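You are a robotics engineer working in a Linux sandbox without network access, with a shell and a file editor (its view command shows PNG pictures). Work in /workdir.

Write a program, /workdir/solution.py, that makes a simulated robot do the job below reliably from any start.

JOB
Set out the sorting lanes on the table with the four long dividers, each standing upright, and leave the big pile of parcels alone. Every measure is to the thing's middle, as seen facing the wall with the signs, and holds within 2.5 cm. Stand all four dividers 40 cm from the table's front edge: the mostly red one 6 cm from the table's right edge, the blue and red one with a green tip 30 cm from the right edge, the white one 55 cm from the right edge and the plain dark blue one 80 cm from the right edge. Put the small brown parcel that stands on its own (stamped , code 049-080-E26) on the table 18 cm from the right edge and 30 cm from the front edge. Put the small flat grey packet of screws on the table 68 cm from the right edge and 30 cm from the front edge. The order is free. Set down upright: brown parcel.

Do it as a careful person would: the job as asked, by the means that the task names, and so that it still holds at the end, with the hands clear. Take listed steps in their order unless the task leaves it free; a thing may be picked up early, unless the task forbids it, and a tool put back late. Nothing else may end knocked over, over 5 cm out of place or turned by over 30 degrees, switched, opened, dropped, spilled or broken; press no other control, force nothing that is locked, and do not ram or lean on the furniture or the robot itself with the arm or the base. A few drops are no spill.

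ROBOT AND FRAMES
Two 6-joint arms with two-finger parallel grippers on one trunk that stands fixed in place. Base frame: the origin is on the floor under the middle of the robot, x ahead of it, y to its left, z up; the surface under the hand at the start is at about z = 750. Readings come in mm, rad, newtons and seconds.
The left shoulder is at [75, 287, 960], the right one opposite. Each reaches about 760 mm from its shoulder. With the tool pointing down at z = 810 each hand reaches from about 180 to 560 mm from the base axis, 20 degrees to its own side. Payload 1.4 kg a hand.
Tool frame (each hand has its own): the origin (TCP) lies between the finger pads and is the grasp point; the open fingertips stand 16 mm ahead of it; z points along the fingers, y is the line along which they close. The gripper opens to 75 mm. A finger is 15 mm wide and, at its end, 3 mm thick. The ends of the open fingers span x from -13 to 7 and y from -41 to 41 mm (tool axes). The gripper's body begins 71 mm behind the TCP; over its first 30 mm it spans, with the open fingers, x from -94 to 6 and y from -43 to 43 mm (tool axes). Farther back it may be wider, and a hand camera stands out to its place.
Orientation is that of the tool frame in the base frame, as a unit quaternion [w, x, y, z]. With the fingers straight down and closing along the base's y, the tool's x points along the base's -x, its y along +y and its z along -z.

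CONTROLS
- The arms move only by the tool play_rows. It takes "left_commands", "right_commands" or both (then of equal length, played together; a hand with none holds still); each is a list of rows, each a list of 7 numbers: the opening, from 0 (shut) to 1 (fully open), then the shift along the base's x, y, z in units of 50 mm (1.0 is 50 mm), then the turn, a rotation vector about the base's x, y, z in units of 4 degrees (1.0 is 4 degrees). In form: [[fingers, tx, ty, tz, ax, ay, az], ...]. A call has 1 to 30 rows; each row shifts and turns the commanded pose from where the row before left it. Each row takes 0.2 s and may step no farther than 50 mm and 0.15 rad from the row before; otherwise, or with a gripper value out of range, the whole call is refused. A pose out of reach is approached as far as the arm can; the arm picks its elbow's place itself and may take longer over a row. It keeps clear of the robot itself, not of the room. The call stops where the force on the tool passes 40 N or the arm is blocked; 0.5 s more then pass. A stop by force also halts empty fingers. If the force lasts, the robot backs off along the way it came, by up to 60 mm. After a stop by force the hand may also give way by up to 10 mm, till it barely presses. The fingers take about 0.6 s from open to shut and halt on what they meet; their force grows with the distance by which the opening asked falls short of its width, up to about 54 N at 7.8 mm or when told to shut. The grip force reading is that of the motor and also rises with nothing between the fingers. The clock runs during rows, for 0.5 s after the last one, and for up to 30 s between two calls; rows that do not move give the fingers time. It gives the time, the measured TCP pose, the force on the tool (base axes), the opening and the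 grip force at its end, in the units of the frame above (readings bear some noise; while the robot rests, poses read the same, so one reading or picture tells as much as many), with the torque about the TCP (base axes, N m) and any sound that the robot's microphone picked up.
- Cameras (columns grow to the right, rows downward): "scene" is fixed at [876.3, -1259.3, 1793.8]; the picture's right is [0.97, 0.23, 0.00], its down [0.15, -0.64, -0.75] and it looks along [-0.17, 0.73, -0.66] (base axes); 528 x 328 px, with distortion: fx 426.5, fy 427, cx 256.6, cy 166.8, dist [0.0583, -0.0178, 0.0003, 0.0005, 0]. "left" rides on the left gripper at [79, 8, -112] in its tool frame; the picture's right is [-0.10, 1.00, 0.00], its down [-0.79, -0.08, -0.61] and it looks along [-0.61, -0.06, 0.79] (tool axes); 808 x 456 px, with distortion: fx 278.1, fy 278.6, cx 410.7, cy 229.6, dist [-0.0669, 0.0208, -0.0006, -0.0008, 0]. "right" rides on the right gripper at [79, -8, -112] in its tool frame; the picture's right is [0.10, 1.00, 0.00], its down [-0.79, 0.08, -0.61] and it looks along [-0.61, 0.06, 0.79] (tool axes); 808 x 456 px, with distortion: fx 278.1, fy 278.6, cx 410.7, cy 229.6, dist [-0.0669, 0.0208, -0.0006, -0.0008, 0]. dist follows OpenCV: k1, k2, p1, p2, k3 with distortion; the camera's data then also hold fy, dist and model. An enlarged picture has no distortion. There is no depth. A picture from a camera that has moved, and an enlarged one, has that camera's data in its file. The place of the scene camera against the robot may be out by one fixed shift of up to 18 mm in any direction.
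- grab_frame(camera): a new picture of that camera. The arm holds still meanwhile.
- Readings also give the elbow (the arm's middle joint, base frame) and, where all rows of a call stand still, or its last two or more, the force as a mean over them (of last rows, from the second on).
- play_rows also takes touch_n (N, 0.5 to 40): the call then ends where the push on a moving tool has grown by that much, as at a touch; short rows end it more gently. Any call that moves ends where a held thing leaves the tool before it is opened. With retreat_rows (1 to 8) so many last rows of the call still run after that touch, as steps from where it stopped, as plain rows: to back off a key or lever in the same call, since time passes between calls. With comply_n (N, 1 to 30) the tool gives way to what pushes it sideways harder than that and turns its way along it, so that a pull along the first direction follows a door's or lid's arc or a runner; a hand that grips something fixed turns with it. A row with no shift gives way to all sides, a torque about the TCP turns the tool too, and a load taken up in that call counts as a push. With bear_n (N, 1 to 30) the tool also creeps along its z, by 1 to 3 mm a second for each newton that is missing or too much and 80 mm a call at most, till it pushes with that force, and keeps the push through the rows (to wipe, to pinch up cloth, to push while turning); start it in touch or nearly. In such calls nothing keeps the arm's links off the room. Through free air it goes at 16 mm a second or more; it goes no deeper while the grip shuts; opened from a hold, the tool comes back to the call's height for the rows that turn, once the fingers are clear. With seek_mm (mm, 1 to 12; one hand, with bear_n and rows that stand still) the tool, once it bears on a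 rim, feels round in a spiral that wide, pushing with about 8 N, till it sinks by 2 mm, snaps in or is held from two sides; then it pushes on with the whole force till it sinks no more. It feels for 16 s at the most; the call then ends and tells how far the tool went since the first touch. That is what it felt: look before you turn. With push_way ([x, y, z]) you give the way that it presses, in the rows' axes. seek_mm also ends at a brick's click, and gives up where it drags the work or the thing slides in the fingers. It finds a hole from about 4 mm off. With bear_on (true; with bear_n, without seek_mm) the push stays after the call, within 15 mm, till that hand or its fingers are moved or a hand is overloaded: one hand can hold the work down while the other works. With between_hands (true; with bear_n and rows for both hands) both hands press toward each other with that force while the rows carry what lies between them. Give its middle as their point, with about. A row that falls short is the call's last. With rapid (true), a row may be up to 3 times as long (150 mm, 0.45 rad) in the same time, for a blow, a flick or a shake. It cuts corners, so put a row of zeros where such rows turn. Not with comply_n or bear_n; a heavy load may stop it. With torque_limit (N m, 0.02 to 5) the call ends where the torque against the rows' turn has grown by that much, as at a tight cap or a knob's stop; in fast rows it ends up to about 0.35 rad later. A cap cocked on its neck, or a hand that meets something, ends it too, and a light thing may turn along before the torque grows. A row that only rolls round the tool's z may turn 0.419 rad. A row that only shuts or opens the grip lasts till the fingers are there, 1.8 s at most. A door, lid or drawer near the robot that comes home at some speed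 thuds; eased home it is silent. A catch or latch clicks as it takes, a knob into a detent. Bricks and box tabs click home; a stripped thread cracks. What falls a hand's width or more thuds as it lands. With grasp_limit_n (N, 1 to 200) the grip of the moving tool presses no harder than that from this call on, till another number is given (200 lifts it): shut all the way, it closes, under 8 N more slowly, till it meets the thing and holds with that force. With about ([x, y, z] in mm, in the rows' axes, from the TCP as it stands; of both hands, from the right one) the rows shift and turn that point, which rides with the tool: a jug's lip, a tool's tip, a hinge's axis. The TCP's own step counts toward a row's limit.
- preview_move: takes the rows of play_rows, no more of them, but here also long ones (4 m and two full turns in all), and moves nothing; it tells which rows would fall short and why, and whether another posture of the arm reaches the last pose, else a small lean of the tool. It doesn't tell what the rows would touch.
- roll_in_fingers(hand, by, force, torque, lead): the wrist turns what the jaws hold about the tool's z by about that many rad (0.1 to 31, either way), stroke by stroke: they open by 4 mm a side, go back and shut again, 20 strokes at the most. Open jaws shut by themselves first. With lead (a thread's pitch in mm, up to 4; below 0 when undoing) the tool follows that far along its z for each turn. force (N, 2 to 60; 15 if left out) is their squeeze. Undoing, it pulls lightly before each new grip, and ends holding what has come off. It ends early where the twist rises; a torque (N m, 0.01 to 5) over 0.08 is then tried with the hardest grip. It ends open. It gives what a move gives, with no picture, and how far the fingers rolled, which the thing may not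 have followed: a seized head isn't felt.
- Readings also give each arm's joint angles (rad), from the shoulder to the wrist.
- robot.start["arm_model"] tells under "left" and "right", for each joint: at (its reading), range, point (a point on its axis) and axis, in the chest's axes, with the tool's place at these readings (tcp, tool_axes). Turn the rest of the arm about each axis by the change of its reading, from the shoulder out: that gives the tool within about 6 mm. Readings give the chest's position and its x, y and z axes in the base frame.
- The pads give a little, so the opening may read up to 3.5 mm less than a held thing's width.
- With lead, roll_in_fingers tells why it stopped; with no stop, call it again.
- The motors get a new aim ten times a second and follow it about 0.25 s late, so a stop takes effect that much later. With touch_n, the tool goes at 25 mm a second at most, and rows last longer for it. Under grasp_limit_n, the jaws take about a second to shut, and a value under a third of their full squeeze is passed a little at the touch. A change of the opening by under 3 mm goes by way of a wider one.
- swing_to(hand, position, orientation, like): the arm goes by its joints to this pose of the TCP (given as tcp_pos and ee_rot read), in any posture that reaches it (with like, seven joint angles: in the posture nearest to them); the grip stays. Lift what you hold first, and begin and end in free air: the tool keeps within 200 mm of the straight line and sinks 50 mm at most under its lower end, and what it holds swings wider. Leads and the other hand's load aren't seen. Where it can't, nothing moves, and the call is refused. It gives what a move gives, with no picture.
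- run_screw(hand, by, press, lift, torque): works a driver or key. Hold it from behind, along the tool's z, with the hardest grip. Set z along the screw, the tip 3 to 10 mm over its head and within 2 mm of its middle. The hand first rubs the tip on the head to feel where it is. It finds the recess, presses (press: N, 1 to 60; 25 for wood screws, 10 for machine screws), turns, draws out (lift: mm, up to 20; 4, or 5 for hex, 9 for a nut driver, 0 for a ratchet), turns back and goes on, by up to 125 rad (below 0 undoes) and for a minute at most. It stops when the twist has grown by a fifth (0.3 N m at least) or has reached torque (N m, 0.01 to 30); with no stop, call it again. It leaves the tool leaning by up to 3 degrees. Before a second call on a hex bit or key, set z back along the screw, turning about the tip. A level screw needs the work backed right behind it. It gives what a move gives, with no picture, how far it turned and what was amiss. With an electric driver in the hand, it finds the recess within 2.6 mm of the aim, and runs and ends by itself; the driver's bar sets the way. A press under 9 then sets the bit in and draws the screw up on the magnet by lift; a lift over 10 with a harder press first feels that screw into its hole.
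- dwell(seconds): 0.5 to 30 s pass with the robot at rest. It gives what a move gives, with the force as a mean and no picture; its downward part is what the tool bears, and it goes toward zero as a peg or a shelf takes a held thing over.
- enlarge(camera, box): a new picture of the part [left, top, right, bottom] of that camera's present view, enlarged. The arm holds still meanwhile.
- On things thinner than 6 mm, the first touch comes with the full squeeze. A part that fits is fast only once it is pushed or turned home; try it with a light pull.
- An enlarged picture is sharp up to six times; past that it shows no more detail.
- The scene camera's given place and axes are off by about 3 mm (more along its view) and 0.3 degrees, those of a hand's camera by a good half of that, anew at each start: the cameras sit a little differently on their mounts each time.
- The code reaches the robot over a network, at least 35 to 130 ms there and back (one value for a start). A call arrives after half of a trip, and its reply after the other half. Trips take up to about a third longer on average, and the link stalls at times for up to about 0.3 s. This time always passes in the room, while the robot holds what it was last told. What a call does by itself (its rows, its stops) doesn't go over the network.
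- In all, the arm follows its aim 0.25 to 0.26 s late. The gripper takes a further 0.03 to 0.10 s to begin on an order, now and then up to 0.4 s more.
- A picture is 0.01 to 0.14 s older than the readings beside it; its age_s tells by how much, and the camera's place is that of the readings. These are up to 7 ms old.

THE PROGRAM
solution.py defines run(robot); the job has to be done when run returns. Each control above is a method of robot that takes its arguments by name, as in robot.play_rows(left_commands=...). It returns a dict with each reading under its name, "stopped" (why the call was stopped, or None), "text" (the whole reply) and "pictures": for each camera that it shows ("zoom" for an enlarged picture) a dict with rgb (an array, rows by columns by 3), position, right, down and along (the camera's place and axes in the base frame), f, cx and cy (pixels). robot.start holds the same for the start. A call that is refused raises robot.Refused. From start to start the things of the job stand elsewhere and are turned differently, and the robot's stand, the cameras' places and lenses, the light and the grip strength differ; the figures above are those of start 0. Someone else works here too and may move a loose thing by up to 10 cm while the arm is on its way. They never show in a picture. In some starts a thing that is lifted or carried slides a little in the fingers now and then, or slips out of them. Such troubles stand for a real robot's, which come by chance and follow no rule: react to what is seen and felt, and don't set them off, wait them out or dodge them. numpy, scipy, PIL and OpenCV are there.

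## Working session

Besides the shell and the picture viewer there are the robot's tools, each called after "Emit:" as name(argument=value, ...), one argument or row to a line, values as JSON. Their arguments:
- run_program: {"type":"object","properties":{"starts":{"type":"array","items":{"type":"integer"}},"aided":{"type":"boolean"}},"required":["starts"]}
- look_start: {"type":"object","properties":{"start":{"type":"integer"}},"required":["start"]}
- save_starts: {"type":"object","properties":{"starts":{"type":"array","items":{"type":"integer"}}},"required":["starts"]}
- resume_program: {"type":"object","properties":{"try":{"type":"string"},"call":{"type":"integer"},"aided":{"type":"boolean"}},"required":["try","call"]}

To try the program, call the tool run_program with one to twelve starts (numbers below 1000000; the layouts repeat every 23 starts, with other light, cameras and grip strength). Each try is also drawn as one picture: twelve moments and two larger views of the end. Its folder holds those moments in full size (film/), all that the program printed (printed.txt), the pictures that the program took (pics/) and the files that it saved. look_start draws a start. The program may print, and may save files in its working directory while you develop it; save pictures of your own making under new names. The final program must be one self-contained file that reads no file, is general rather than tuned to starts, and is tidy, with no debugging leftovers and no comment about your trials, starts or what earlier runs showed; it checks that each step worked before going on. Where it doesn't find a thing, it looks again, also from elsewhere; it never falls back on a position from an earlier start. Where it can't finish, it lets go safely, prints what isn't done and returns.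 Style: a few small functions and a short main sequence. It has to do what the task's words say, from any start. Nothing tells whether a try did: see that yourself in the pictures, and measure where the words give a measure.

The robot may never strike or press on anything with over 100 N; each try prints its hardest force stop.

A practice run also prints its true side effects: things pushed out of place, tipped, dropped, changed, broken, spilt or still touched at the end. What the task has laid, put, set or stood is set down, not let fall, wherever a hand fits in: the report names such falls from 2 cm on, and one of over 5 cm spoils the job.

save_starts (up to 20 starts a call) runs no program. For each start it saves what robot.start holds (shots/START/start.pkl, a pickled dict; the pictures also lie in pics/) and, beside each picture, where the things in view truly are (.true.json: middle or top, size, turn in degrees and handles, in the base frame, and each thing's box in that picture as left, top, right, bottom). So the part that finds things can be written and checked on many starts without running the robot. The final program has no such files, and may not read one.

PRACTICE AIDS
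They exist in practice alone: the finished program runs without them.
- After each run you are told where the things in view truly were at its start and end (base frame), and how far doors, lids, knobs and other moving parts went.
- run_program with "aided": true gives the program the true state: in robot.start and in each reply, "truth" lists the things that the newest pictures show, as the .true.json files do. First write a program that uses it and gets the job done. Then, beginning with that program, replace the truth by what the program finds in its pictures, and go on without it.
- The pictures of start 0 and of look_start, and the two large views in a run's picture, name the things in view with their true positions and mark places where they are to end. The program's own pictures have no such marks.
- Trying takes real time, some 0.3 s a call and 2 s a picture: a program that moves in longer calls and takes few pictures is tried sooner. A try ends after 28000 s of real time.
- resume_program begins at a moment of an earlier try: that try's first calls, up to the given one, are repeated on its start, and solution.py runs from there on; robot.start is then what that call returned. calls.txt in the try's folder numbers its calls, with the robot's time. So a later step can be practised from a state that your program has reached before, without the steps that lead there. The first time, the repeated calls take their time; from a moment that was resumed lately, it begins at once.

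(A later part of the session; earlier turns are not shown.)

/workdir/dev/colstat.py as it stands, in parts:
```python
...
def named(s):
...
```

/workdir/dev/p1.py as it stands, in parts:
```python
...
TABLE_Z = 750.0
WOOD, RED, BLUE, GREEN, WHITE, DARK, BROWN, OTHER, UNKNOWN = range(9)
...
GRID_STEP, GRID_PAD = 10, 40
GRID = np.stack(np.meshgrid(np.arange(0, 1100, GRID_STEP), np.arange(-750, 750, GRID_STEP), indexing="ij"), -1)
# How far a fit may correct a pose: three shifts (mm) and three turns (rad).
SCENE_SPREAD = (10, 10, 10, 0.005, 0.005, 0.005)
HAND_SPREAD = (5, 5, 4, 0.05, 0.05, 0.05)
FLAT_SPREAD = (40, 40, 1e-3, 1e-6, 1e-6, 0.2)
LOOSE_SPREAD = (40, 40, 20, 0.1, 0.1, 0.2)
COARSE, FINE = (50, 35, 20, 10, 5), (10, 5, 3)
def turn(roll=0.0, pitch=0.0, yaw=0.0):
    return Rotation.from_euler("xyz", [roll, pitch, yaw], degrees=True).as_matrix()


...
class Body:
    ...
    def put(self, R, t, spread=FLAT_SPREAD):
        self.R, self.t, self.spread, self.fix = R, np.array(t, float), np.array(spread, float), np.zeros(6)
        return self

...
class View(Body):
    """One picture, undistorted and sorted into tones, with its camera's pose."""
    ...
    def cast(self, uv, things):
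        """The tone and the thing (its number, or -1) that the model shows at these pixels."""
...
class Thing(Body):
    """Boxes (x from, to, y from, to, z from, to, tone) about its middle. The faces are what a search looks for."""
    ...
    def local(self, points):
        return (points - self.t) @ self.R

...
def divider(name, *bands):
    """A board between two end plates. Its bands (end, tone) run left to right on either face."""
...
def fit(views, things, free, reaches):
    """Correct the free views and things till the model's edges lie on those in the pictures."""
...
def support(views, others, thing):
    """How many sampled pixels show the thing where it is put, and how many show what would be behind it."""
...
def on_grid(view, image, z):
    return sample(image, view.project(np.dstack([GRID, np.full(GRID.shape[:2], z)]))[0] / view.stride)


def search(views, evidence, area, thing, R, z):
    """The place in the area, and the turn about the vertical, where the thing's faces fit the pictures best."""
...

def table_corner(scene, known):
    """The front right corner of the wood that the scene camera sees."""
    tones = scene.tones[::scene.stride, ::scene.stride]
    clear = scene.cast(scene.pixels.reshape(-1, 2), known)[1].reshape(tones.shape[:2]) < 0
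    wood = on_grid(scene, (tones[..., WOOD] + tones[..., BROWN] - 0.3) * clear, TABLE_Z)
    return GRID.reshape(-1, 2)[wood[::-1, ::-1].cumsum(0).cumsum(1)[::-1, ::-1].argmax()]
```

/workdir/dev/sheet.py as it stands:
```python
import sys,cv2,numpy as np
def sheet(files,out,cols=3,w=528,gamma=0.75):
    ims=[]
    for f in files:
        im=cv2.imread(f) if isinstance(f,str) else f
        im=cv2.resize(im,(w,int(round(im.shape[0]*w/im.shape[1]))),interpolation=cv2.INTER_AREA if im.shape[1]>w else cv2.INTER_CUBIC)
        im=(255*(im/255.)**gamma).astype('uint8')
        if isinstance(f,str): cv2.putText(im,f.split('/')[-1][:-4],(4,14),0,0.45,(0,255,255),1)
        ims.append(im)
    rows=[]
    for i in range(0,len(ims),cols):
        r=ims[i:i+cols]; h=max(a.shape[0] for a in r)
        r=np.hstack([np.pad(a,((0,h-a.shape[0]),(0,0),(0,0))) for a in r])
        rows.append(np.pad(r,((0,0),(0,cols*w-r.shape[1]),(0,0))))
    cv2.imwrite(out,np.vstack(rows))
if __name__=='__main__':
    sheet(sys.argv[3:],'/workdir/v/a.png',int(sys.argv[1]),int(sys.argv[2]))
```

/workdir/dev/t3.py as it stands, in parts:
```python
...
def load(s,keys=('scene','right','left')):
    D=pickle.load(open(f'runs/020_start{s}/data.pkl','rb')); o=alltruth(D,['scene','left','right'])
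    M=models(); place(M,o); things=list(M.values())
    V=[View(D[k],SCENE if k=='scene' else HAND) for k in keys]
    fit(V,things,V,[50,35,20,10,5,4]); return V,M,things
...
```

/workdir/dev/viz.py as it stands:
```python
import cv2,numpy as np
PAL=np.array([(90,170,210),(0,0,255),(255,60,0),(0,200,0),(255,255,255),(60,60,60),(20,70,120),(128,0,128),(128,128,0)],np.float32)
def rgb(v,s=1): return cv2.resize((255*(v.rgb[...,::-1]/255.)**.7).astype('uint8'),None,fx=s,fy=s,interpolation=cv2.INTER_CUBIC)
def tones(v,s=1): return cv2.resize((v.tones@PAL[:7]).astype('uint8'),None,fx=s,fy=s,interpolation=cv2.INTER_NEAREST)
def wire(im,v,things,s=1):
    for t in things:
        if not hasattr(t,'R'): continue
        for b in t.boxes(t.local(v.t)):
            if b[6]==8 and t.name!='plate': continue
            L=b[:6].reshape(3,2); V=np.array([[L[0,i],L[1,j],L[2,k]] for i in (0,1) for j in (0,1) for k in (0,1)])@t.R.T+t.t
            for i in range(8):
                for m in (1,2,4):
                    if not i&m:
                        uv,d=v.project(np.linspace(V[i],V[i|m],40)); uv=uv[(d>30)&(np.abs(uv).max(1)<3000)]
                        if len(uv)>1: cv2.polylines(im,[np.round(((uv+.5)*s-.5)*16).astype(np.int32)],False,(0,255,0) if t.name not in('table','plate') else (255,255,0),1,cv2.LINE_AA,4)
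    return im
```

Emit:
run_program(
  starts=[0,1,2,3,4,5,6,7,8,9,10,11],
  aided=true,
)

```text
start 0: the program ran to its end; ended at 17 s after 15 calls; force stops 0; side effects: none; picture: runs/023_start0/film.png
truly, at the start (base frame, mm): divider middle [685.0, -332.0, 786.0], turned -90.0 degrees; sorting table top [795.0, -50.0, 750.0], turned -90.0 degrees; parcel middle [350.0, -260.0, 790.0], turned 0.0 degrees; green-tipped divider middle [632.0, -135.0, 786.0], turned -90.0 degrees; divider middle [633.0, 59.0, 786.0], turned -90.0 degrees; screw packet middle [311.0, 254.0, 758.0], turned -10.0 degrees; divider middle [658.0, 401.0, 786.0], turned -90.0 degrees
truly, at the end (base frame, mm): divider middle [685.0, -332.0, 786.0], turned -90.0 degrees; sorting table top [795.0, -50.0, 750.0], turned -90.0 degrees; parcel middle [350.0, -260.0, 790.0], turned 0.0 degrees; green-tipped divider middle [632.0, -135.0, 786.0], turned -90.0 degrees; divider middle [633.0, 59.0, 786.0], turned -90.0 degrees; screw packet middle [311.0, 254.0, 758.0], turned -10.0 degrees; divider middle [658.0, 401.0, 786.0], turned -90.0 degrees; parcel middle [559.0, 739.0, 1054.0], turned -86.0 degrees; parcel middle [554.0, 745.0, 965.0], turned -96.0 degrees

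start 1: the program ran to its end; ended at 16 s after 15 calls; force stops 0; side effects: none; picture: runs/023_start1/film.png
truly, at the start (base frame, mm): divider middle [633.0, -294.0, 786.0], turned -90.0 degrees; sorting table top [795.0, 0.0, 750.0], turned -90.0 degrees; parcel middle [350.0, -210.0, 790.0], turned 0.0 degrees; green-tipped divider middle [571.0, -106.0, 786.0], turned -90.0 degrees; divider middle [566.0, 197.0, 786.0], turned -90.0 degrees; screw packet middle [415.0, 309.0, 758.0], turned 90.0 degrees; divider middle [705.0, 475.0, 786.0], turned -90.0 degrees
truly, at the end (base frame, mm): divider middle [633.0, -294.0, 786.0], turned -90.0 degrees; sorting table top [795.0, 0.0, 750.0], turned -90.0 degrees; parcel middle [350.0, -210.0, 790.0], turned 0.0 degrees; green-tipped divider middle [571.0, -106.0, 786.0], turned -90.0 degrees; divider middle [566.0, 197.0, 786.0], turned -90.0 degrees; screw packet middle [415.0, 309.0, 758.0], turned 90.0 degrees; divider middle [705.0, 475.0, 786.0], turned -90.0 degrees

start 2: the program ran to its end; ended at 16 s after 15 calls; force stops 0; side effects: none; picture: runs/023_start2/film.png
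truly, at the start (base frame, mm): divider middle [625.0, -279.0, 786.0], turned -90.0 degrees; sorting table top [745.0, 0.0, 750.0], turned -90.0 degrees; parcel middle [300.0, -210.0, 790.0], turned 0.0 degrees; green-tipped divider middle [534.0, -4.0, 786.0], turned -90.0 degrees; divider middle [537.0, 72.0, 786.0], turned -90.0 degrees; screw packet middle [385.0, 236.0, 758.0], turned 82.0 degrees; divider middle [566.0, 392.0, 786.0], turned -90.0 degrees
truly, at the end (base frame, mm): divider middle [625.0, -279.0, 786.0], turned -90.0 degrees; sorting table top [745.0, 0.0, 750.0], turned -90.0 degrees; parcel middle [300.0, -210.0, 790.0], turned 0.0 degrees; green-tipped divider middle [534.0, -4.0, 786.0], turned -90.0 degrees; divider middle [537.0, 72.0, 786.0], turned -90.0 degrees; screw packet middle [385.0, 236.0, 758.0], turned 82.0 degrees; divider middle [566.0, 392.0, 786.0], turned -90.0 degrees

start 3: the program ran to its end; ended at 17 s after 15 calls; force stops 0; side effects: none; picture: runs/023_start3/film.png
truly, at the start (base frame, mm): divider middle [565.0, -365.0, 786.0], turned -90.0 degrees; sorting table top [845.0, -50.0, 750.0], turned -90.0 degrees; parcel middle [400.0, -260.0, 790.0], turned 0.0 degrees; green-tipped divider middle [558.0, -73.0, 786.0], turned -90.0 degrees; divider middle [748.0, 130.0, 786.0], turned -90.0 degrees; screw packet middle [346.0, 273.0, 758.0], turned -74.0 degrees; divider middle [615.0, 362.0, 786.0], turned -90.0 degrees
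truly, at the end (base frame, mm): divider middle [565.0, -365.0, 786.0], turned -90.0 degrees; sorting table top [845.0, -50.0, 750.0], turned -90.0 degrees; parcel middle [400.0, -260.0, 790.0], turned 0.0 degrees; green-tipped divider middle [558.0, -73.0, 786.0], turned -90.0 degrees; divider middle [748.0, 130.0, 786.0], turned -90.0 degrees; screw packet middle [346.0, 273.0, 758.0], turned -74.0 degrees; divider middle [615.0, 362.0, 786.0], turned -90.0 degrees; parcel middle [601.0, 722.0, 1144.0], turned -97.0 degrees

start 4: the program ran to its end; ended at 17 s after 15 calls; force stops 0; side effects: none; picture: runs/023_start4/film.png
truly, at the start (base frame, mm): divider middle [686.0, -418.0, 786.0], turned -90.0 degrees; sorting table top [795.0, -50.0, 750.0], turned -90.0 degrees; parcel middle [350.0, -260.0, 790.0], turned 0.0 degrees; green-tipped divider middle [628.0, -70.0, 786.0], turned -90.0 degrees; divider middle [652.0, 84.0, 786.0], turned -90.0 degrees; screw packet middle [432.0, 194.0, 758.0], turned 75.0 degrees; divider middle [291.0, 164.0, 801.0], turned -90.0 degrees
truly, at the end (base frame, mm): divider middle [686.0, -418.0, 786.0], turned -90.0 degrees; sorting table top [795.0, -50.0, 750.0], turned -90.0 degrees; parcel middle [350.0, -260.0, 790.0], turned 0.0 degrees; green-tipped divider middle [628.0, -70.0, 786.0], turned -90.0 degrees; divider middle [652.0, 84.0, 786.0], turned -90.0 degrees; screw packet middle [432.0, 194.0, 758.0], turned 75.0 degrees; divider middle [291.0, 164.0, 801.0], turned -90.0 degrees; parcel middle [551.0, 722.0, 1144.0], turned -97.0 degrees; parcel middle [559.0, 739.0, 1054.0], turned -86.0 degrees; parcel middle [554.0, 745.0, 965.0], turned -96.0 degrees

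start 5: the program ran to its end; ended at 16 s after 15 calls; force stops 0; side effects: none; picture: runs/023_start5/film.png
truly, at the start (base frame, mm): divider middle [685.0, -302.0, 786.0], turned -90.0 degrees; parcel middle [400.0, -160.0, 790.0], turned 0.0 degrees; green-tipped divider middle [659.0, -5.0, 786.0], turned -90.0 degrees; divider middle [614.0, 253.0, 786.0], turned -90.0 degrees; screw packet middle [398.0, 381.0, 758.0], turned 54.0 degrees; divider middle [533.0, 529.0, 786.0], turned -90.0 degrees
truly, at the end (base frame, mm): divider middle [685.0, -302.0, 786.0], turned -90.0 degrees; parcel middle [400.0, -160.0, 790.0], turned 0.0 degrees; green-tipped divider middle [659.0, -5.0, 786.0], turned -90.0 degrees; divider middle [614.0, 253.0, 786.0], turned -90.0 degrees; screw packet middle [398.0, 381.0, 758.0], turned 54.0 degrees; divider middle [533.0, 529.0, 786.0], turned -90.0 degrees

start 6: the program ran to its end; ended at 15 s after 15 calls; force stops 0; side effects: none; picture: runs/023_start6/film.png
truly, at the start (base frame, mm): divider middle [642.0, -386.0, 786.0], turned -90.0 degrees; sorting table top [745.0, 0.0, 750.0], turned -90.0 degrees; parcel middle [300.0, -210.0, 790.0], turned 0.0 degrees; green-tipped divider middle [646.0, -50.0, 786.0], turned -90.0 degrees; divider middle [537.0, 126.0, 786.0], turned -90.0 degrees; screw packet middle [419.0, 282.0, 758.0], turned 37.0 degrees; divider middle [639.0, 399.0, 786.0], turned -90.0 degrees
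truly, at the end (base frame, mm): divider middle [642.0, -386.0, 786.0], turned -90.0 degrees; sorting table top [745.0, 0.0, 750.0], turned -90.0 degrees; parcel middle [300.0, -210.0, 790.0], turned 0.0 degrees; green-tipped divider middle [646.0, -50.0, 786.0], turned -90.0 degrees; divider middle [537.0, 126.0, 786.0], turned -90.0 degrees; screw packet middle [419.0, 282.0, 758.0], turned 37.0 degrees; divider middle [639.0, 399.0, 786.0], turned -90.0 degrees

start 7: the program ran to its end; ended at 16 s after 15 calls; force stops 0; side effects: none; picture: runs/023_start7/film.png
truly, at the start (base frame, mm): divider middle [684.0, -315.0, 786.0], turned -90.0 degrees; sorting table top [845.0, 50.0, 750.0], turned -90.0 degrees; parcel middle [400.0, -160.0, 790.0], turned 0.0 degrees; green-tipped divider middle [656.0, -59.0, 786.0], turned -90.0 degrees; divider middle [714.0, 115.0, 786.0], turned -90.0 degrees; screw packet middle [364.0, 285.0, 758.0], turned -122.0 degrees; divider middle [685.0, 401.0, 786.0], turned -90.0 degrees
truly, at the end (base frame, mm): divider middle [684.0, -315.0, 786.0], turned -90.0 degrees; sorting table top [845.0, 50.0, 750.0], turned -90.0 degrees; parcel middle [400.0, -160.0, 790.0], turned 0.0 degrees; green-tipped divider middle [656.0, -59.0, 786.0], turned -90.0 degrees; divider middle [714.0, 115.0, 786.0], turned -90.0 degrees; screw packet middle [364.0, 285.0, 758.0], turned -122.0 degrees; divider middle [685.0, 401.0, 786.0], turned -90.0 degrees

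start 8: the program ran to its end; ended at 16 s after 15 calls; force stops 0; side effects: none; picture: runs/023_start8/film.png
truly, at the start (base frame, mm): divider middle [607.0, -332.0, 786.0], turned -90.0 degrees; sorting table top [795.0, 50.0, 750.0], turned -90.0 degrees; parcel middle [350.0, -160.0, 790.0], turned 0.0 degrees; green-tipped divider middle [674.0, -58.0, 786.0], turned -90.0 degrees; divider middle [659.0, 169.0, 786.0], turned -90.0 degrees; screw packet middle [383.0, 305.0, 758.0], turned -122.0 degrees; divider middle [631.0, 525.0, 786.0], turned -90.0 degrees
truly, at the end (base frame, mm): divider middle [607.0, -332.0, 786.0], turned -90.0 degrees; sorting table top [795.0, 50.0, 750.0], turned -90.0 degrees; parcel middle [350.0, -160.0, 790.0], turned 0.0 degrees; green-tipped divider middle [674.0, -58.0, 786.0], turned -90.0 degrees; divider middle [659.0, 169.0, 786.0], turned -90.0 degrees; screw packet middle [383.0, 305.0, 758.0], turned -122.0 degrees; divider middle [631.0, 525.0, 786.0], turned -90.0 degrees

start 9: the program ran to its end; ended at 16 s after 15 calls; force stops 0; side effects: none; picture: runs/023_start9/film.png
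truly, at the start (base frame, mm): divider middle [715.0, -259.0, 786.0], turned -90.0 degrees; sorting table top [845.0, 50.0, 750.0], turned -90.0 degrees; parcel middle [400.0, -160.0, 790.0], turned 0.0 degrees; green-tipped divider middle [649.0, -80.0, 786.0], turned -90.0 degrees; divider middle [569.0, 114.0, 786.0], turned -90.0 degrees; screw packet middle [343.0, 306.0, 758.0], turned 154.0 degrees; divider middle [514.0, 454.0, 786.0], turned -90.0 degrees
truly, at the end (base frame, mm): divider middle [715.0, -259.0, 786.0], turned -90.0 degrees; sorting table top [845.0, 50.0, 750.0], turned -90.0 degrees; parcel middle [400.0, -160.0, 790.0], turned 0.0 degrees; green-tipped divider middle [649.0, -80.0, 786.0], turned -90.0 degrees; divider middle [569.0, 114.0, 786.0], turned -90.0 degrees; screw packet middle [343.0, 306.0, 758.0], turned 154.0 degrees; divider middle [514.0, 454.0, 786.0], turned -90.0 degrees

start 10: the program ran to its end; ended at 15 s after 15 calls; force stops 0; side effects: none; picture: runs/023_start10/film.png
truly, at the start (base frame, mm): divider middle [546.0, -288.0, 786.0], turned -90.0 degrees; sorting table top [795.0, 50.0, 750.0], turned -90.0 degrees; parcel middle [350.0, -160.0, 790.0], turned 0.0 degrees; green-tipped divider middle [636.0, -50.0, 786.0], turned -90.0 degrees; divider middle [593.0, 217.0, 786.0], turned -90.0 degrees; screw packet middle [339.0, 397.0, 758.0], turned -51.0 degrees; divider middle [460.0, 485.0, 786.0], turned -90.0 degrees
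truly, at the end (base frame, mm): divider middle [546.0, -288.0, 786.0], turned -90.0 degrees; sorting table top [795.0, 50.0, 750.0], turned -90.0 degrees; parcel middle [350.0, -160.0, 790.0], turned 0.0 degrees; green-tipped divider middle [636.0, -50.0, 786.0], turned -90.0 degrees; divider middle [593.0, 217.0, 786.0], turned -90.0 degrees; screw packet middle [339.0, 397.0, 758.0], turned -51.0 degrees; divider middle [460.0, 485.0, 786.0], turned -90.0 degrees

start 11: the program ran to its end; ended at 15 s after 15 calls; force stops 0; side effects: none; picture: runs/023_start11/film.png
truly, at the start (base frame, mm): divider middle [613.0, -383.0, 786.0], turned -90.0 degrees; sorting table top [745.0, 50.0, 750.0], turned -90.0 degrees; parcel middle [300.0, -160.0, 790.0], turned 0.0 degrees; green-tipped divider middle [601.0, -65.0, 786.0], turned -90.0 degrees; divider middle [650.0, 213.0, 786.0], turned -90.0 degrees; screw packet middle [451.0, 308.0, 758.0], turned 26.0 degrees; divider middle [471.0, 508.0, 786.0], turned -90.0 degrees
truly, at the end (base frame, mm): divider middle [613.0, -383.0, 786.0], turned -90.0 degrees; sorting table top [745.0, 50.0, 750.0], turned -90.0 degrees; parcel middle [300.0, -160.0, 790.0], turned 0.0 degrees; green-tipped divider middle [601.0, -65.0, 786.0], turned -90.0 degrees; divider middle [650.0, 213.0, 786.0], turned -90.0 degrees; screw packet middle [451.0, 308.0, 758.0], turned 26.0 degrees; divider middle [471.0, 508.0, 786.0], turned -90.0 degrees
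```

Emit:
run_program(
  starts=[12,19,21,22,20,36,27,44,58,73],
  aided=true,
)

```text
start 12: the program ran to its end; ended at 16 s after 15 calls; force stops 0; side effects: none; picture: runs/024_start12/film.png
truly, at the start (base frame, mm): divider middle [433.0, -239.0, 759.0], turned 0.0 degrees; sorting table top [845.0, 50.0, 750.0], turned -90.0 degrees; parcel middle [400.0, -159.0, 790.0], turned -1.0 degrees; green-tipped divider middle [545.0, -11.0, 786.0], turned -90.0 degrees; divider middle [554.0, 211.0, 786.0], turned -90.0 degrees; screw packet middle [493.0, 342.0, 758.0], turned -27.0 degrees; divider middle [701.0, 506.0, 786.0], turned -90.0 degrees
truly, at the end (base frame, mm): divider middle [433.0, -239.0, 759.0], turned 0.0 degrees; sorting table top [845.0, 50.0, 750.0], turned -90.0 degrees; parcel middle [400.0, -159.0, 790.0], turned -1.0 degrees; green-tipped divider middle [545.0, -11.0, 786.0], turned -90.0 degrees; divider middle [554.0, 211.0, 786.0], turned -90.0 degrees; screw packet middle [493.0, 342.0, 758.0], turned -27.0 degrees; divider middle [701.0, 506.0, 786.0], turned -90.0 degrees

start 19: the program ran to its end; ended at 18 s after 15 calls; force stops 0; side effects: none; picture: runs/024_start19/film.png
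truly, at the start (base frame, mm): divider middle [656.0, -307.0, 786.0], turned -92.0 degrees; sorting table top [795.0, 0.0, 750.0], turned -90.0 degrees; parcel middle [350.0, -210.0, 790.0], turned 0.0 degrees; green-tipped divider middle [595.0, 7.0, 786.0], turned -90.0 degrees; divider middle [443.0, 117.0, 761.0], turned -180.0 degrees; screw packet middle [385.0, 269.0, 758.0], turned -69.0 degrees; divider middle [606.0, 422.0, 786.0], turned -90.0 degrees
truly, at the end (base frame, mm): divider middle [656.0, -307.0, 786.0], turned -92.0 degrees; sorting table top [795.0, 0.0, 750.0], turned -90.0 degrees; parcel middle [350.0, -210.0, 790.0], turned 0.0 degrees; green-tipped divider middle [595.0, 7.0, 786.0], turned -90.0 degrees; divider middle [443.0, 117.0, 761.0], turned -180.0 degrees; screw packet middle [385.0, 269.0, 758.0], turned -69.0 degrees; divider middle [606.0, 422.0, 786.0], turned -90.0 degrees

start 21: the program ran to its end; ended at 16 s after 15 calls; force stops 0; side effects: none; picture: runs/024_start21/film.png
truly, at the start (base frame, mm): divider middle [695.0, -366.0, 786.0], turned -90.0 degrees; sorting table top [795.0, 0.0, 750.0], turned -90.0 degrees; parcel middle [350.0, -210.0, 790.0], turned 0.0 degrees; green-tipped divider middle [541.0, -38.0, 786.0], turned -90.0 degrees; divider middle [598.0, 191.0, 771.0], turned -63.0 degrees; screw packet middle [528.0, 289.0, 758.0], turned -171.0 degrees; divider middle [476.0, 484.0, 786.0], turned -90.0 degrees
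truly, at the end (base frame, mm): divider middle [695.0, -366.0, 786.0], turned -90.0 degrees; sorting table top [795.0, 0.0, 750.0], turned -90.0 degrees; parcel middle [350.0, -210.0, 790.0], turned 0.0 degrees; green-tipped divider middle [541.0, -38.0, 786.0], turned -90.0 degrees; divider middle [598.0, 191.0, 771.0], turned -63.0 degrees; screw packet middle [528.0, 289.0, 758.0], turned -171.0 degrees; divider middle [476.0, 484.0, 786.0], turned -90.0 degrees

start 22: the program ran to its end; ended at 16 s after 15 calls; force stops 0; side effects: none; picture: runs/024_start22/film.png
truly, at the start (base frame, mm): divider middle [675.0, -360.0, 786.0], turned -90.0 degrees; sorting table top [795.0, 0.0, 750.0], turned -90.0 degrees; parcel middle [350.0, -210.0, 790.0], turned 0.0 degrees; green-tipped divider middle [655.0, -141.0, 786.0], turned -90.0 degrees; divider middle [697.0, 189.0, 786.0], turned -90.0 degrees; screw packet middle [289.0, 322.0, 758.0], turned -86.0 degrees; divider middle [595.0, 419.0, 786.0], turned -90.0 degrees
truly, at the end (base frame, mm): divider middle [675.0, -360.0, 786.0], turned -90.0 degrees; sorting table top [795.0, 0.0, 750.0], turned -90.0 degrees; parcel middle [350.0, -210.0, 790.0], turned 0.0 degrees; green-tipped divider middle [655.0, -141.0, 786.0], turned -90.0 degrees; divider middle [697.0, 189.0, 786.0], turned -90.0 degrees; screw packet middle [289.0, 322.0, 758.0], turned -86.0 degrees; divider middle [595.0, 419.0, 786.0], turned -90.0 degrees

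start 20: the program ran to its end; ended at 16 s after 15 calls; force stops 0; side effects: none; picture: runs/024_start20/film.png
truly, at the start (base frame, mm): divider middle [555.0, -340.0, 786.0], turned -90.0 degrees; sorting table top [745.0, -50.0, 750.0], turned -90.0 degrees; parcel middle [300.0, -260.0, 790.0], turned 0.0 degrees; green-tipped divider middle [654.0, -93.0, 786.0], turned -90.0 degrees; divider middle [670.0, 71.0, 786.0], turned -90.0 degrees; screw packet middle [494.0, 252.0, 758.0], turned -107.0 degrees; divider middle [548.0, 406.0, 786.0], turned -90.0 degrees
truly, at the end (base frame, mm): divider middle [555.0, -340.0, 786.0], turned -90.0 degrees; sorting table top [745.0, -50.0, 750.0], turned -90.0 degrees; parcel middle [300.0, -260.0, 790.0], turned 0.0 degrees; green-tipped divider middle [654.0, -93.0, 786.0], turned -90.0 degrees; divider middle [670.0, 71.0, 786.0], turned -90.0 degrees; screw packet middle [494.0, 252.0, 758.0], turned -107.0 degrees; divider middle [548.0, 406.0, 786.0], turned -90.0 degrees; parcel middle [501.0, 722.0, 1144.0], turned -97.0 degrees; parcel middle [509.0, 739.0, 1054.0], turned -86.0 degrees; parcel middle [504.0, 745.0, 965.0], turned -96.0 degrees

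start 36: the program ran to its end; ended at 14 s after 15 calls; force stops 0; side effects: none; picture: runs/024_start36/film.png
truly, at the start (base frame, mm): divider middle [706.0, -244.0, 786.0], turned -90.0 degrees; sorting table top [845.0, 50.0, 750.0], turned -90.0 degrees; parcel middle [400.0, -160.0, 790.0], turned 0.0 degrees; green-tipped divider middle [538.0, -70.0, 786.0], turned -90.0 degrees; divider middle [534.0, 240.0, 786.0], turned -90.0 degrees; screw packet middle [501.0, 358.0, 758.0], turned -36.0 degrees; divider middle [538.0, 485.0, 786.0], turned -90.0 degrees
truly, at the end (base frame, mm): divider middle [706.0, -244.0, 786.0], turned -90.0 degrees; sorting table top [845.0, 50.0, 750.0], turned -90.0 degrees; parcel middle [400.0, -160.0, 790.0], turned 0.0 degrees; green-tipped divider middle [538.0, -70.0, 786.0], turned -90.0 degrees; divider middle [534.0, 240.0, 786.0], turned -90.0 degrees; screw packet middle [501.0, 358.0, 758.0], turned -36.0 degrees; divider middle [538.0, 485.0, 786.0], turned -90.0 degrees

start 27: the program ran to its end; ended at 16 s after 15 calls; force stops 0; side effects: none; picture: runs/024_start27/film.png
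truly, at the start (base frame, mm): divider middle [686.0, -418.0, 786.0], turned -90.0 degrees; sorting table top [795.0, -50.0, 750.0], turned -90.0 degrees; parcel middle [350.0, -260.0, 790.0], turned 0.0 degrees; green-tipped divider middle [628.0, -70.0, 786.0], turned -90.0 degrees; divider middle [652.0, 84.0, 786.0], turned -90.0 degrees; screw packet middle [432.0, 194.0, 758.0], turned 75.0 degrees; divider middle [291.0, 164.0, 801.0], turned -90.0 degrees
truly, at the end (base frame, mm): divider middle [686.0, -418.0, 786.0], turned -90.0 degrees; sorting table top [795.0, -50.0, 750.0], turned -90.0 degrees; parcel middle [350.0, -260.0, 790.0], turned 0.0 degrees; green-tipped divider middle [628.0, -70.0, 786.0], turned -90.0 degrees; divider middle [652.0, 84.0, 786.0], turned -90.0 degrees; screw packet middle [432.0, 194.0, 758.0], turned 75.0 degrees; divider middle [291.0, 164.0, 801.0], turned -90.0 degrees; parcel middle [551.0, 722.0, 1144.0], turned -97.0 degrees; parcel middle [559.0, 739.0, 1054.0], turned -86.0 degrees; parcel middle [554.0, 745.0, 965.0], turned -96.0 degrees

start 44: the program ran to its end; ended at 16 s after 15 calls; force stops 0; side effects: none; picture: runs/024_start44/film.png
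truly, at the start (base frame, mm): divider middle [695.0, -366.0, 786.0], turned -90.0 degrees; sorting table top [795.0, 0.0, 750.0], turned -90.0 degrees; parcel middle [350.0, -210.0, 790.0], turned 0.0 degrees; green-tipped divider middle [541.0, -38.0, 786.0], turned -90.0 degrees; divider middle [598.0, 191.0, 771.0], turned -63.0 degrees; screw packet middle [528.0, 289.0, 758.0], turned -171.0 degrees; divider middle [476.0, 484.0, 786.0], turned -90.0 degrees
truly, at the end (base frame, mm): divider middle [695.0, -366.0, 786.0], turned -90.0 degrees; sorting table top [795.0, 0.0, 750.0], turned -90.0 degrees; parcel middle [350.0, -210.0, 790.0], turned 0.0 degrees; green-tipped divider middle [541.0, -38.0, 786.0], turned -90.0 degrees; divider middle [598.0, 191.0, 771.0], turned -63.0 degrees; screw packet middle [528.0, 289.0, 758.0], turned -171.0 degrees; divider middle [476.0, 484.0, 786.0], turned -90.0 degrees

start 58: the program ran to its end; ended at 15 s after 15 calls; force stops 0; side effects: none; picture: runs/024_start58/film.png
truly, at the start (base frame, mm): divider middle [433.0, -239.0, 759.0], turned 0.0 degrees; sorting table top [845.0, 50.0, 750.0], turned -90.0 degrees; parcel middle [400.0, -159.0, 790.0], turned -1.0 degrees; green-tipped divider middle [545.0, -11.0, 786.0], turned -90.0 degrees; divider middle [554.0, 211.0, 786.0], turned -90.0 degrees; screw packet middle [493.0, 342.0, 758.0], turned -27.0 degrees; divider middle [701.0, 506.0, 786.0], turned -90.0 degrees
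truly, at the end (base frame, mm): divider middle [433.0, -239.0, 759.0], turned 0.0 degrees; sorting table top [845.0, 50.0, 750.0], turned -90.0 degrees; parcel middle [400.0, -159.0, 790.0], turned -1.0 degrees; green-tipped divider middle [545.0, -11.0, 786.0], turned -90.0 degrees; divider middle [554.0, 211.0, 786.0], turned -90.0 degrees; screw packet middle [493.0, 342.0, 758.0], turned -27.0 degrees; divider middle [701.0, 506.0, 786.0], turned -90.0 degrees

start 73: the program ran to its end; ended at 15 s after 15 calls; force stops 0; side effects: none; picture: runs/024_start73/film.png
truly, at the start (base frame, mm): divider middle [686.0, -418.0, 786.0], turned -90.0 degrees; sorting table top [795.0, -50.0, 750.0], turned -90.0 degrees; parcel middle [350.0, -260.0, 790.0], turned 0.0 degrees; green-tipped divider middle [628.0, -70.0, 786.0], turned -90.0 degrees; divider middle [652.0, 84.0, 786.0], turned -90.0 degrees; screw packet middle [432.0, 194.0, 758.0], turned 75.0 degrees; divider middle [291.0, 164.0, 801.0], turned -90.0 degrees
truly, at the end (base frame, mm): divider middle [686.0, -418.0, 786.0], turned -90.0 degrees; sorting table top [795.0, -50.0, 750.0], turned -90.0 degrees; parcel middle [350.0, -260.0, 790.0], turned 0.0 degrees; green-tipped divider middle [628.0, -70.0, 786.0], turned -90.0 degrees; divider middle [652.0, 84.0, 786.0], turned -90.0 degrees; screw packet middle [432.0, 194.0, 758.0], turned 75.0 degrees; divider middle [291.0, 164.0, 801.0], turned -90.0 degrees; parcel middle [551.0, 722.0, 1144.0], turned -97.0 degrees; parcel middle [559.0, 739.0, 1054.0], turned -86.0 degrees; parcel middle [554.0, 745.0, 965.0], turned -96.0 degrees
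```

```bash
cd /workdir; ls runs | grep 02[34]; python3 - <<'E'
import pickle,sys
sys.path.insert(0,'dev')
from sheet import sheet
ims=[]
for s in ('023_start11','023_start4','024_start12','024_start21'):
    D=pickle.load(open(f'runs/{s}/data.pkl','rb'))
    ims+=[D[k]['rgb'][...,::-1].copy() for k in ('redge','right','right2','ledge','left','left2')]
sheet(ims,'v/a.png',3,520)
E
```

```text
023_start0
023_start1
023_start10
023_start11
023_start2
023_start3
023_start4
023_start5
023_start6
023_start7
023_start8
023_start9
024_start12
024_start19
024_start20
024_start21
024_start22
024_start27
024_start36
024_start44
024_start58
024_start73
```

View /workdir/v/a.png

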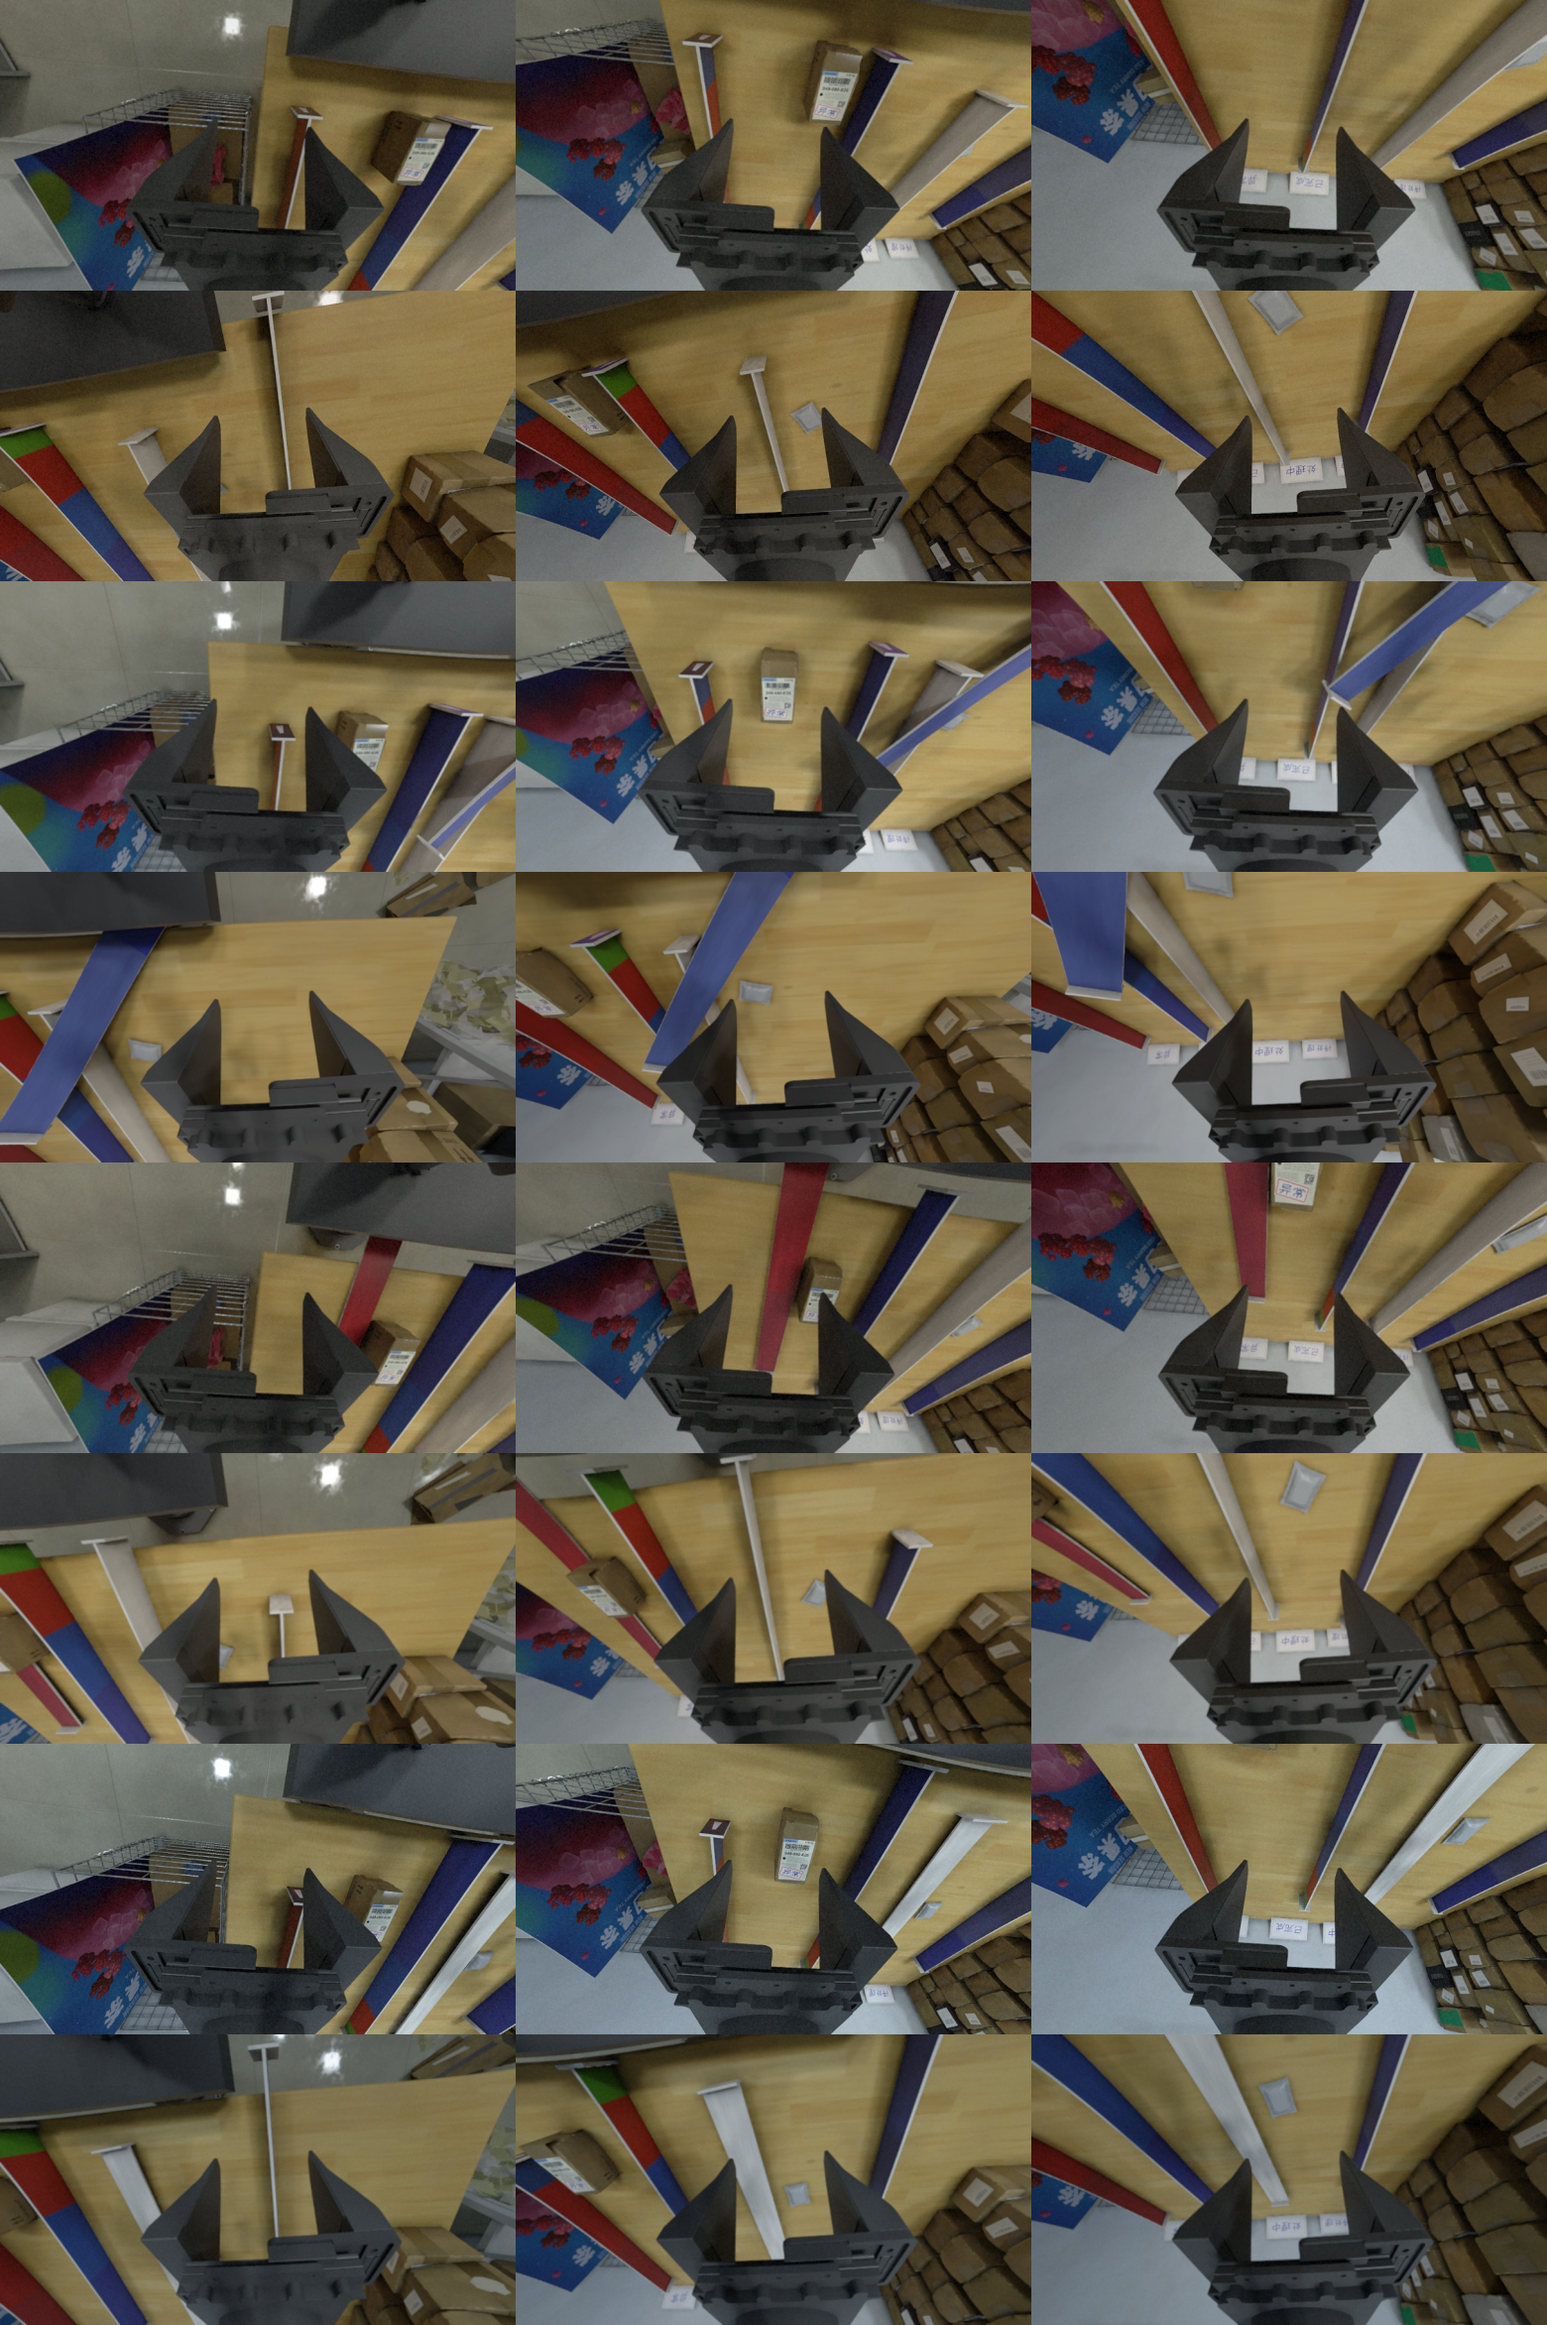

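```bash
cd /workdir; python3 - <<'E'
s=open('dev/p1.py').read()
i=s.index('def table_corner')
s=s[:i]+'''def table_corner(views, known):
    """The front right corner where wood meets something else."""
    wood, band = 0, 10
    for view in views:
        clear = view.cast(view.pixels.reshape(-1, 2), known)[1].reshape(view.pixels.shape[:2]) < 0
        wood = wood + on_grid(view, (view.tones[::view.stride, ::view.stride, WOOD] - 0.5) * clear, TABLE_Z)
    beyond = wood[::-1, ::-1].cumsum(0).cumsum(1)[::-1, ::-1]
    contrast = 2 * beyond[band:-band, band:-band] - beyond[:-2 * band, :-2 * band] - beyond[2 * band:, 2 * band:]
    return GRID[band:-band, band:-band].reshape(-1, 2)[contrast.argmax()]


class Room:
    """What is known of the table and of the things on it."""

    def __init__(self):
        self.plate = Thing("robot", [(-100, 170, -440, 440, 790, 860, UNKNOWN)]).put(turn(), (0, 0, 0))
        self.table = Thing("table", [(-2, 1200, 1, 1700, -2.5, -2, WOOD)],
                           [(-1.8, 1200, 1.2, 1700, -40, -2.5, UNKNOWN), (900, 1300, -20, 1800, -40, 1, UNKNOWN),
                            (-20, 1300, 1200, 1800, -40, 1, UNKNOWN)])
        self.red = divider("red", (284, RED), (360, BLUE))
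        self.green = divider("green", (170, BLUE), (308, RED), (360, GREEN))
        self.blue = divider("blue", (360, BLUE))
        self.white = divider("white", (360, WHITE))
        self.parcel = Thing("parcel", [(-33, 58, -28, 28, 39, 40, WHITE)],
                            [(-65, 65, -33, 33, -40, 38.5, BROWN), (-65, 65, -33, 33, 38.5, 39, WOOD)])
        self.packet = Thing("packet", [(-38, 38, -28.5, 28.5, -1, 0, WHITE)])
        self.things = [self.red, self.green, self.blue, self.white, self.parcel, self.packet]

    def known(self, but=None):
        return [self.plate, self.table] + [thing for thing in self.things if thing.found and thing is not but]

    def locate(self, views, thing, reaches):
        """Search the table for the thing in each of its postures, and keep the pose that the pictures support best."""
        others = self.known(but=thing)
        evidence = [view.evidence(others) for view in views]
        cells = self.table.local(np.dstack([GRID, GRID[..., 0]]))[..., :2]
        area = ((cells > -30) & (cells < (950, 1200))).all(2)
        postures = {"parcel": [(0, 40)], "packet": [(0, 8)]}.get(thing.name, [(0, 36), (90, 21)])
        results = []
        for roll, height in postures:
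            R, t = search(views, evidence, area, thing, turn(roll), TABLE_Z + height)
            for flip in (0, 180) if thing is self.parcel else (0,):
                thing.put(turn(yaw=flip) @ R, t, LOOSE_SPREAD if roll else FLAT_SPREAD)
                fit(views, others + [thing], [thing], reaches)
                results.append((*support(views, others, thing), thing.R, thing.t, thing.spread))
        hits, misses, *pose = max(results, key=lambda result: result[0] - result[1])
        thing.put(*pose).found = True
        thing.log = ",".join(f"{r[0]:.0f}/{r[1]:.0f}" for r in results)

    def survey(self, views):
        self.table.put(turn(), (*table_corner(views, [self.plate]), TABLE_Z))
        for alone, together in (((), COARSE), (COARSE, FINE)):
            for thing in self.things:
                thing.found = False
            for thing in self.things:
                self.locate(views, thing, alone)
            fit(views, self.known(), views + self.known()[1:], together)
'''
s=s.replace("np.arange(0, 1100, GRID_STEP)","np.arange(-100, 1100, GRID_STEP)")
open('dev/p1.py','w').write(s)
E
cat > dev/t7.py <<'E'
import sys,time,pickle,glob; sys.path.insert(0,'/workdir/dev')
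from p1 import *
from colstat import named
from viz import *
from sheet import sheet
from multiprocessing import Pool
cv2.setNumThreads(1)
np.set_printoptions(precision=0,suppress=True,linewidth=170)
def one(f):
    s=int(f.split('start')[1].split('/')[0]); D=pickle.load(open(f,'rb')); o=named(s%23)
    V=[View(D[k],SCENE_SPREAD if k=='scene' else HAND_SPREAD) for k in ('scene','redge','ledge','right','left')]
    room=Room(); t0=time.time(); c0=table_corner(V,[room.plate]); room.survey(V)
    tc=np.array([*(np.array(named(s%23)['parcel']['centre'][:2])-[180,300]),750])
    line=f"{s:3d} c0{c0-tc[:2]} tab{(room.table.t-tc)[:2]}"
    for m in room.things:
        e=(room.table.local(m.t)-(o[m.name]['centre']-tc))
        line+=f"|{m.name[:3]} {np.linalg.norm(e):.0f}{'L' if m.R[2,2]<.5 else ''}{'!' if o[m.name]['tilt']>5 else ''} {m.log}"
    if len(sys.argv)>1: sheet([wire(rgb(v),v,room.known()) for v in V],'v/a.png',3,660,1)
    return line+f' {time.time()-t0:.0f}s'
if __name__=='__main__':
    F=sorted(glob.glob('runs/02[34]_start*/data.pkl'),key=lambda f:int(f.split('start')[1].split('/')[0]))
    if len(sys.argv)>1: F=[f for f in F if f.split('start')[1].split('/')[0] in sys.argv[1:]]
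    for l in Pool(2).imap(one,F): print(l,flush=True)
E
OMP_NUM_THREADS=1 OPENBLAS_NUM_THREADS=1 python3 dev/t7.py
```

```text
  0 c0[ 30. -20.] tab[-1.  0.]|red 1 1260/197,608/312|gre 1 2173/56,1038/326|blu 1 1143/36,496/174|whi 1 2365/133,1925/221|par 2 555/149,587/142|pac 2 300/7 6s
  1 c0[30.  0.] tab[ 1. -2.]|red 558 622/315,407/815|gre 1 1562/21,355/372|blu 3 814/115,348/587|whi 2 2320/68,2089/588|par 2 752/191,681/201|pac 2 169/5 6s
  2 c0[80. 10.] tab[63. -8.]|red 684 832/48,396/254|gre 401 896/19,427/139|blu 404 1662/9,1060/450|whi 60 2454/76,2178/326|par 64 990/168,915/180|pac 61 254/5 6s
  3 c0[ 0. 10.] tab[-1. -4.]|red 545 772/51,438/372|gre 441 1115/33,580/802|blu 452 1282/534,511/834|whi 2 1940/66,1679/419|par 1 573/247,500/273|pac 3 330/5 5s
  4 c0[20.  0.] tab[-4. -1.]|red 87 589/120,7/20|gre 1 2077/54,1055/331|blu 205L! 554/238,1674/66|whi 1 1330/118,1104/135|par 2 635/181,594/187|pac 3 159/7 5s
  5 c0[10.  0.] tab[-11.   5.]|red 1 888/132,67/210|gre 3 1698/55,784/350|blu 4 1004/13,772/414|whi 443L 13/103,1/7|par 1 722/262,658/289|pac 4 186/4 5s
  6 c0[ 80. 190.] tab[ 80. 122.]|red 145 1300/92,228/1524|gre 146 2690/89,1065/737|blu 147 1175/21,831/343|whi 146 2648/124,2306/342|par 149 1263/213,1177/252|pac 149 162/4 6s
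  7 c0[ 10. -10.] tab[-7. -2.]|red 3 1280/91,125/144|gre 3 2007/50,954/362|blu 4 974/18,808/276|whi 4 1762/69,1492/136|par 0 657/215,609/228|pac 5 208/3 6s
  8 c0[ 30. 470.] tab[ -1. 400.]|red 146 165/51,8/43|gre 185 888/24,271/61|blu 989 391/339,11/12|whi 404 1736/139,1289/382|par 321 0/14,0/15|pac 405 169/7 5s
  9 c0[0. 0.] tab[-1.  0.]|red 1 1422/126,853/497|gre 0 2097/103,971/518|blu 3 943/31,538/550|whi 2 2506/103,2104/289|par 2 687/138,746/109|pac 3 203/4 6s
 10 c0[30.  0.] tab[-2.  1.]|red 0 1615/119,999/811|gre 1 2404/64,1093/411|blu 1 844/9,1/10|whi 1 2023/67,1750/927|par 3 989/172,946/168|pac 1 259/3 6s
 11 c0[ 80. 470.] tab[ 81. 448.]|red 648 220/58,0/0|gre 226 104/6,7/90|blu 1307L 0/15,12/21|whi 467 1396/273,1167/448|par 381 27/116,28/128|pac 460 96/10 5s
 12 c0[ 0. 19.] tab[ 1. -2.]|red 4L! 815/45,1290/237|gre 2 2889/59,1295/792|blu 4 914/14,681/238|whi 2 1996/65,1685/478|par 3 776/186,837/163|pac 3 122/8 6s
 19 c0[30. 10.] tab[ 1. -7.]|red 577 730/496,253/117|gre 1 1134/13,161/343|blu 2 761/26,133/682|whi 3L! 1892/944,2659/18|par 2 710/223,770/204|pac 1 236/8 6s
 20 c0[ 80. -10.] tab[80. -1.]|red 86 1216/190,406/233|gre 86 2102/53,803/338|blu 83 1031/14,188/655|whi 85 2101/102,1789/385|par 88 687/154,694/138|pac 84 192/6 5s
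 21 c0[ 40. 530.] tab[ 40. 478.]|red 668 178/149,5/52|gre 251 657/13,283/138|blu 998 879/501,543/402|whi 477L! 1750/797,2084/190|par 451 113/278,141/268|pac 477 108/38 5s
 22 c0[ 20. 380.] tab[ -1. 370.]|red 548L 107/420,9/137|gre 370 457/14,107/30|blu 370 1473/548,598/1004|whi 370 2290/246,1943/458|par 415 2/58,1/58|pac 368 356/4 5s
 27 c0[20.  0.] tab[-1. -3.]|red 1 619/113,256/185|gre 407L 1875/45,1938/63|blu 411! 1231/43,780/494|whi 0 1095/98,985/497|par 2 606/202,568/211|pac 2 167/4 5s
 36 c0[-10. 450.] tab[ -2. 392.]|red 530 141/70,101/237|gre 166 923/10,314/294|blu 945 483/390,532/699|whi 390 1916/67,1441/739|par 251 3/14,1/13|pac 391 124/12 4s
 44 c0[ 30. 520.] tab[-10. 477.]|red 600 159/60,1/68|gre 473 759/22,121/219|blu 473 1144/293,252/488|whi 476L! 2230/533,2789/69|par 427 1/54,1/55|pac 473 175/44 5s
 58 c0[0. 9.] tab[-2. -4.]|red 4L! 817/53,1438/261|gre 1 2798/50,1400/482|blu 3 778/16,264/948|whi 4 2012/54,1792/779|par 2 812/157,780/199|pac 3 186/11 4s
 73 c0[ 20. 180.] tab[ -3. 142.]|red 142 28/31,4/76|gre 143 2580/55,1447/428|blu 106L! 902/411,2674/63|whi 144 1965/121,1743/268|par 144 681/217,641/229|pac 141 237/5 5s
```

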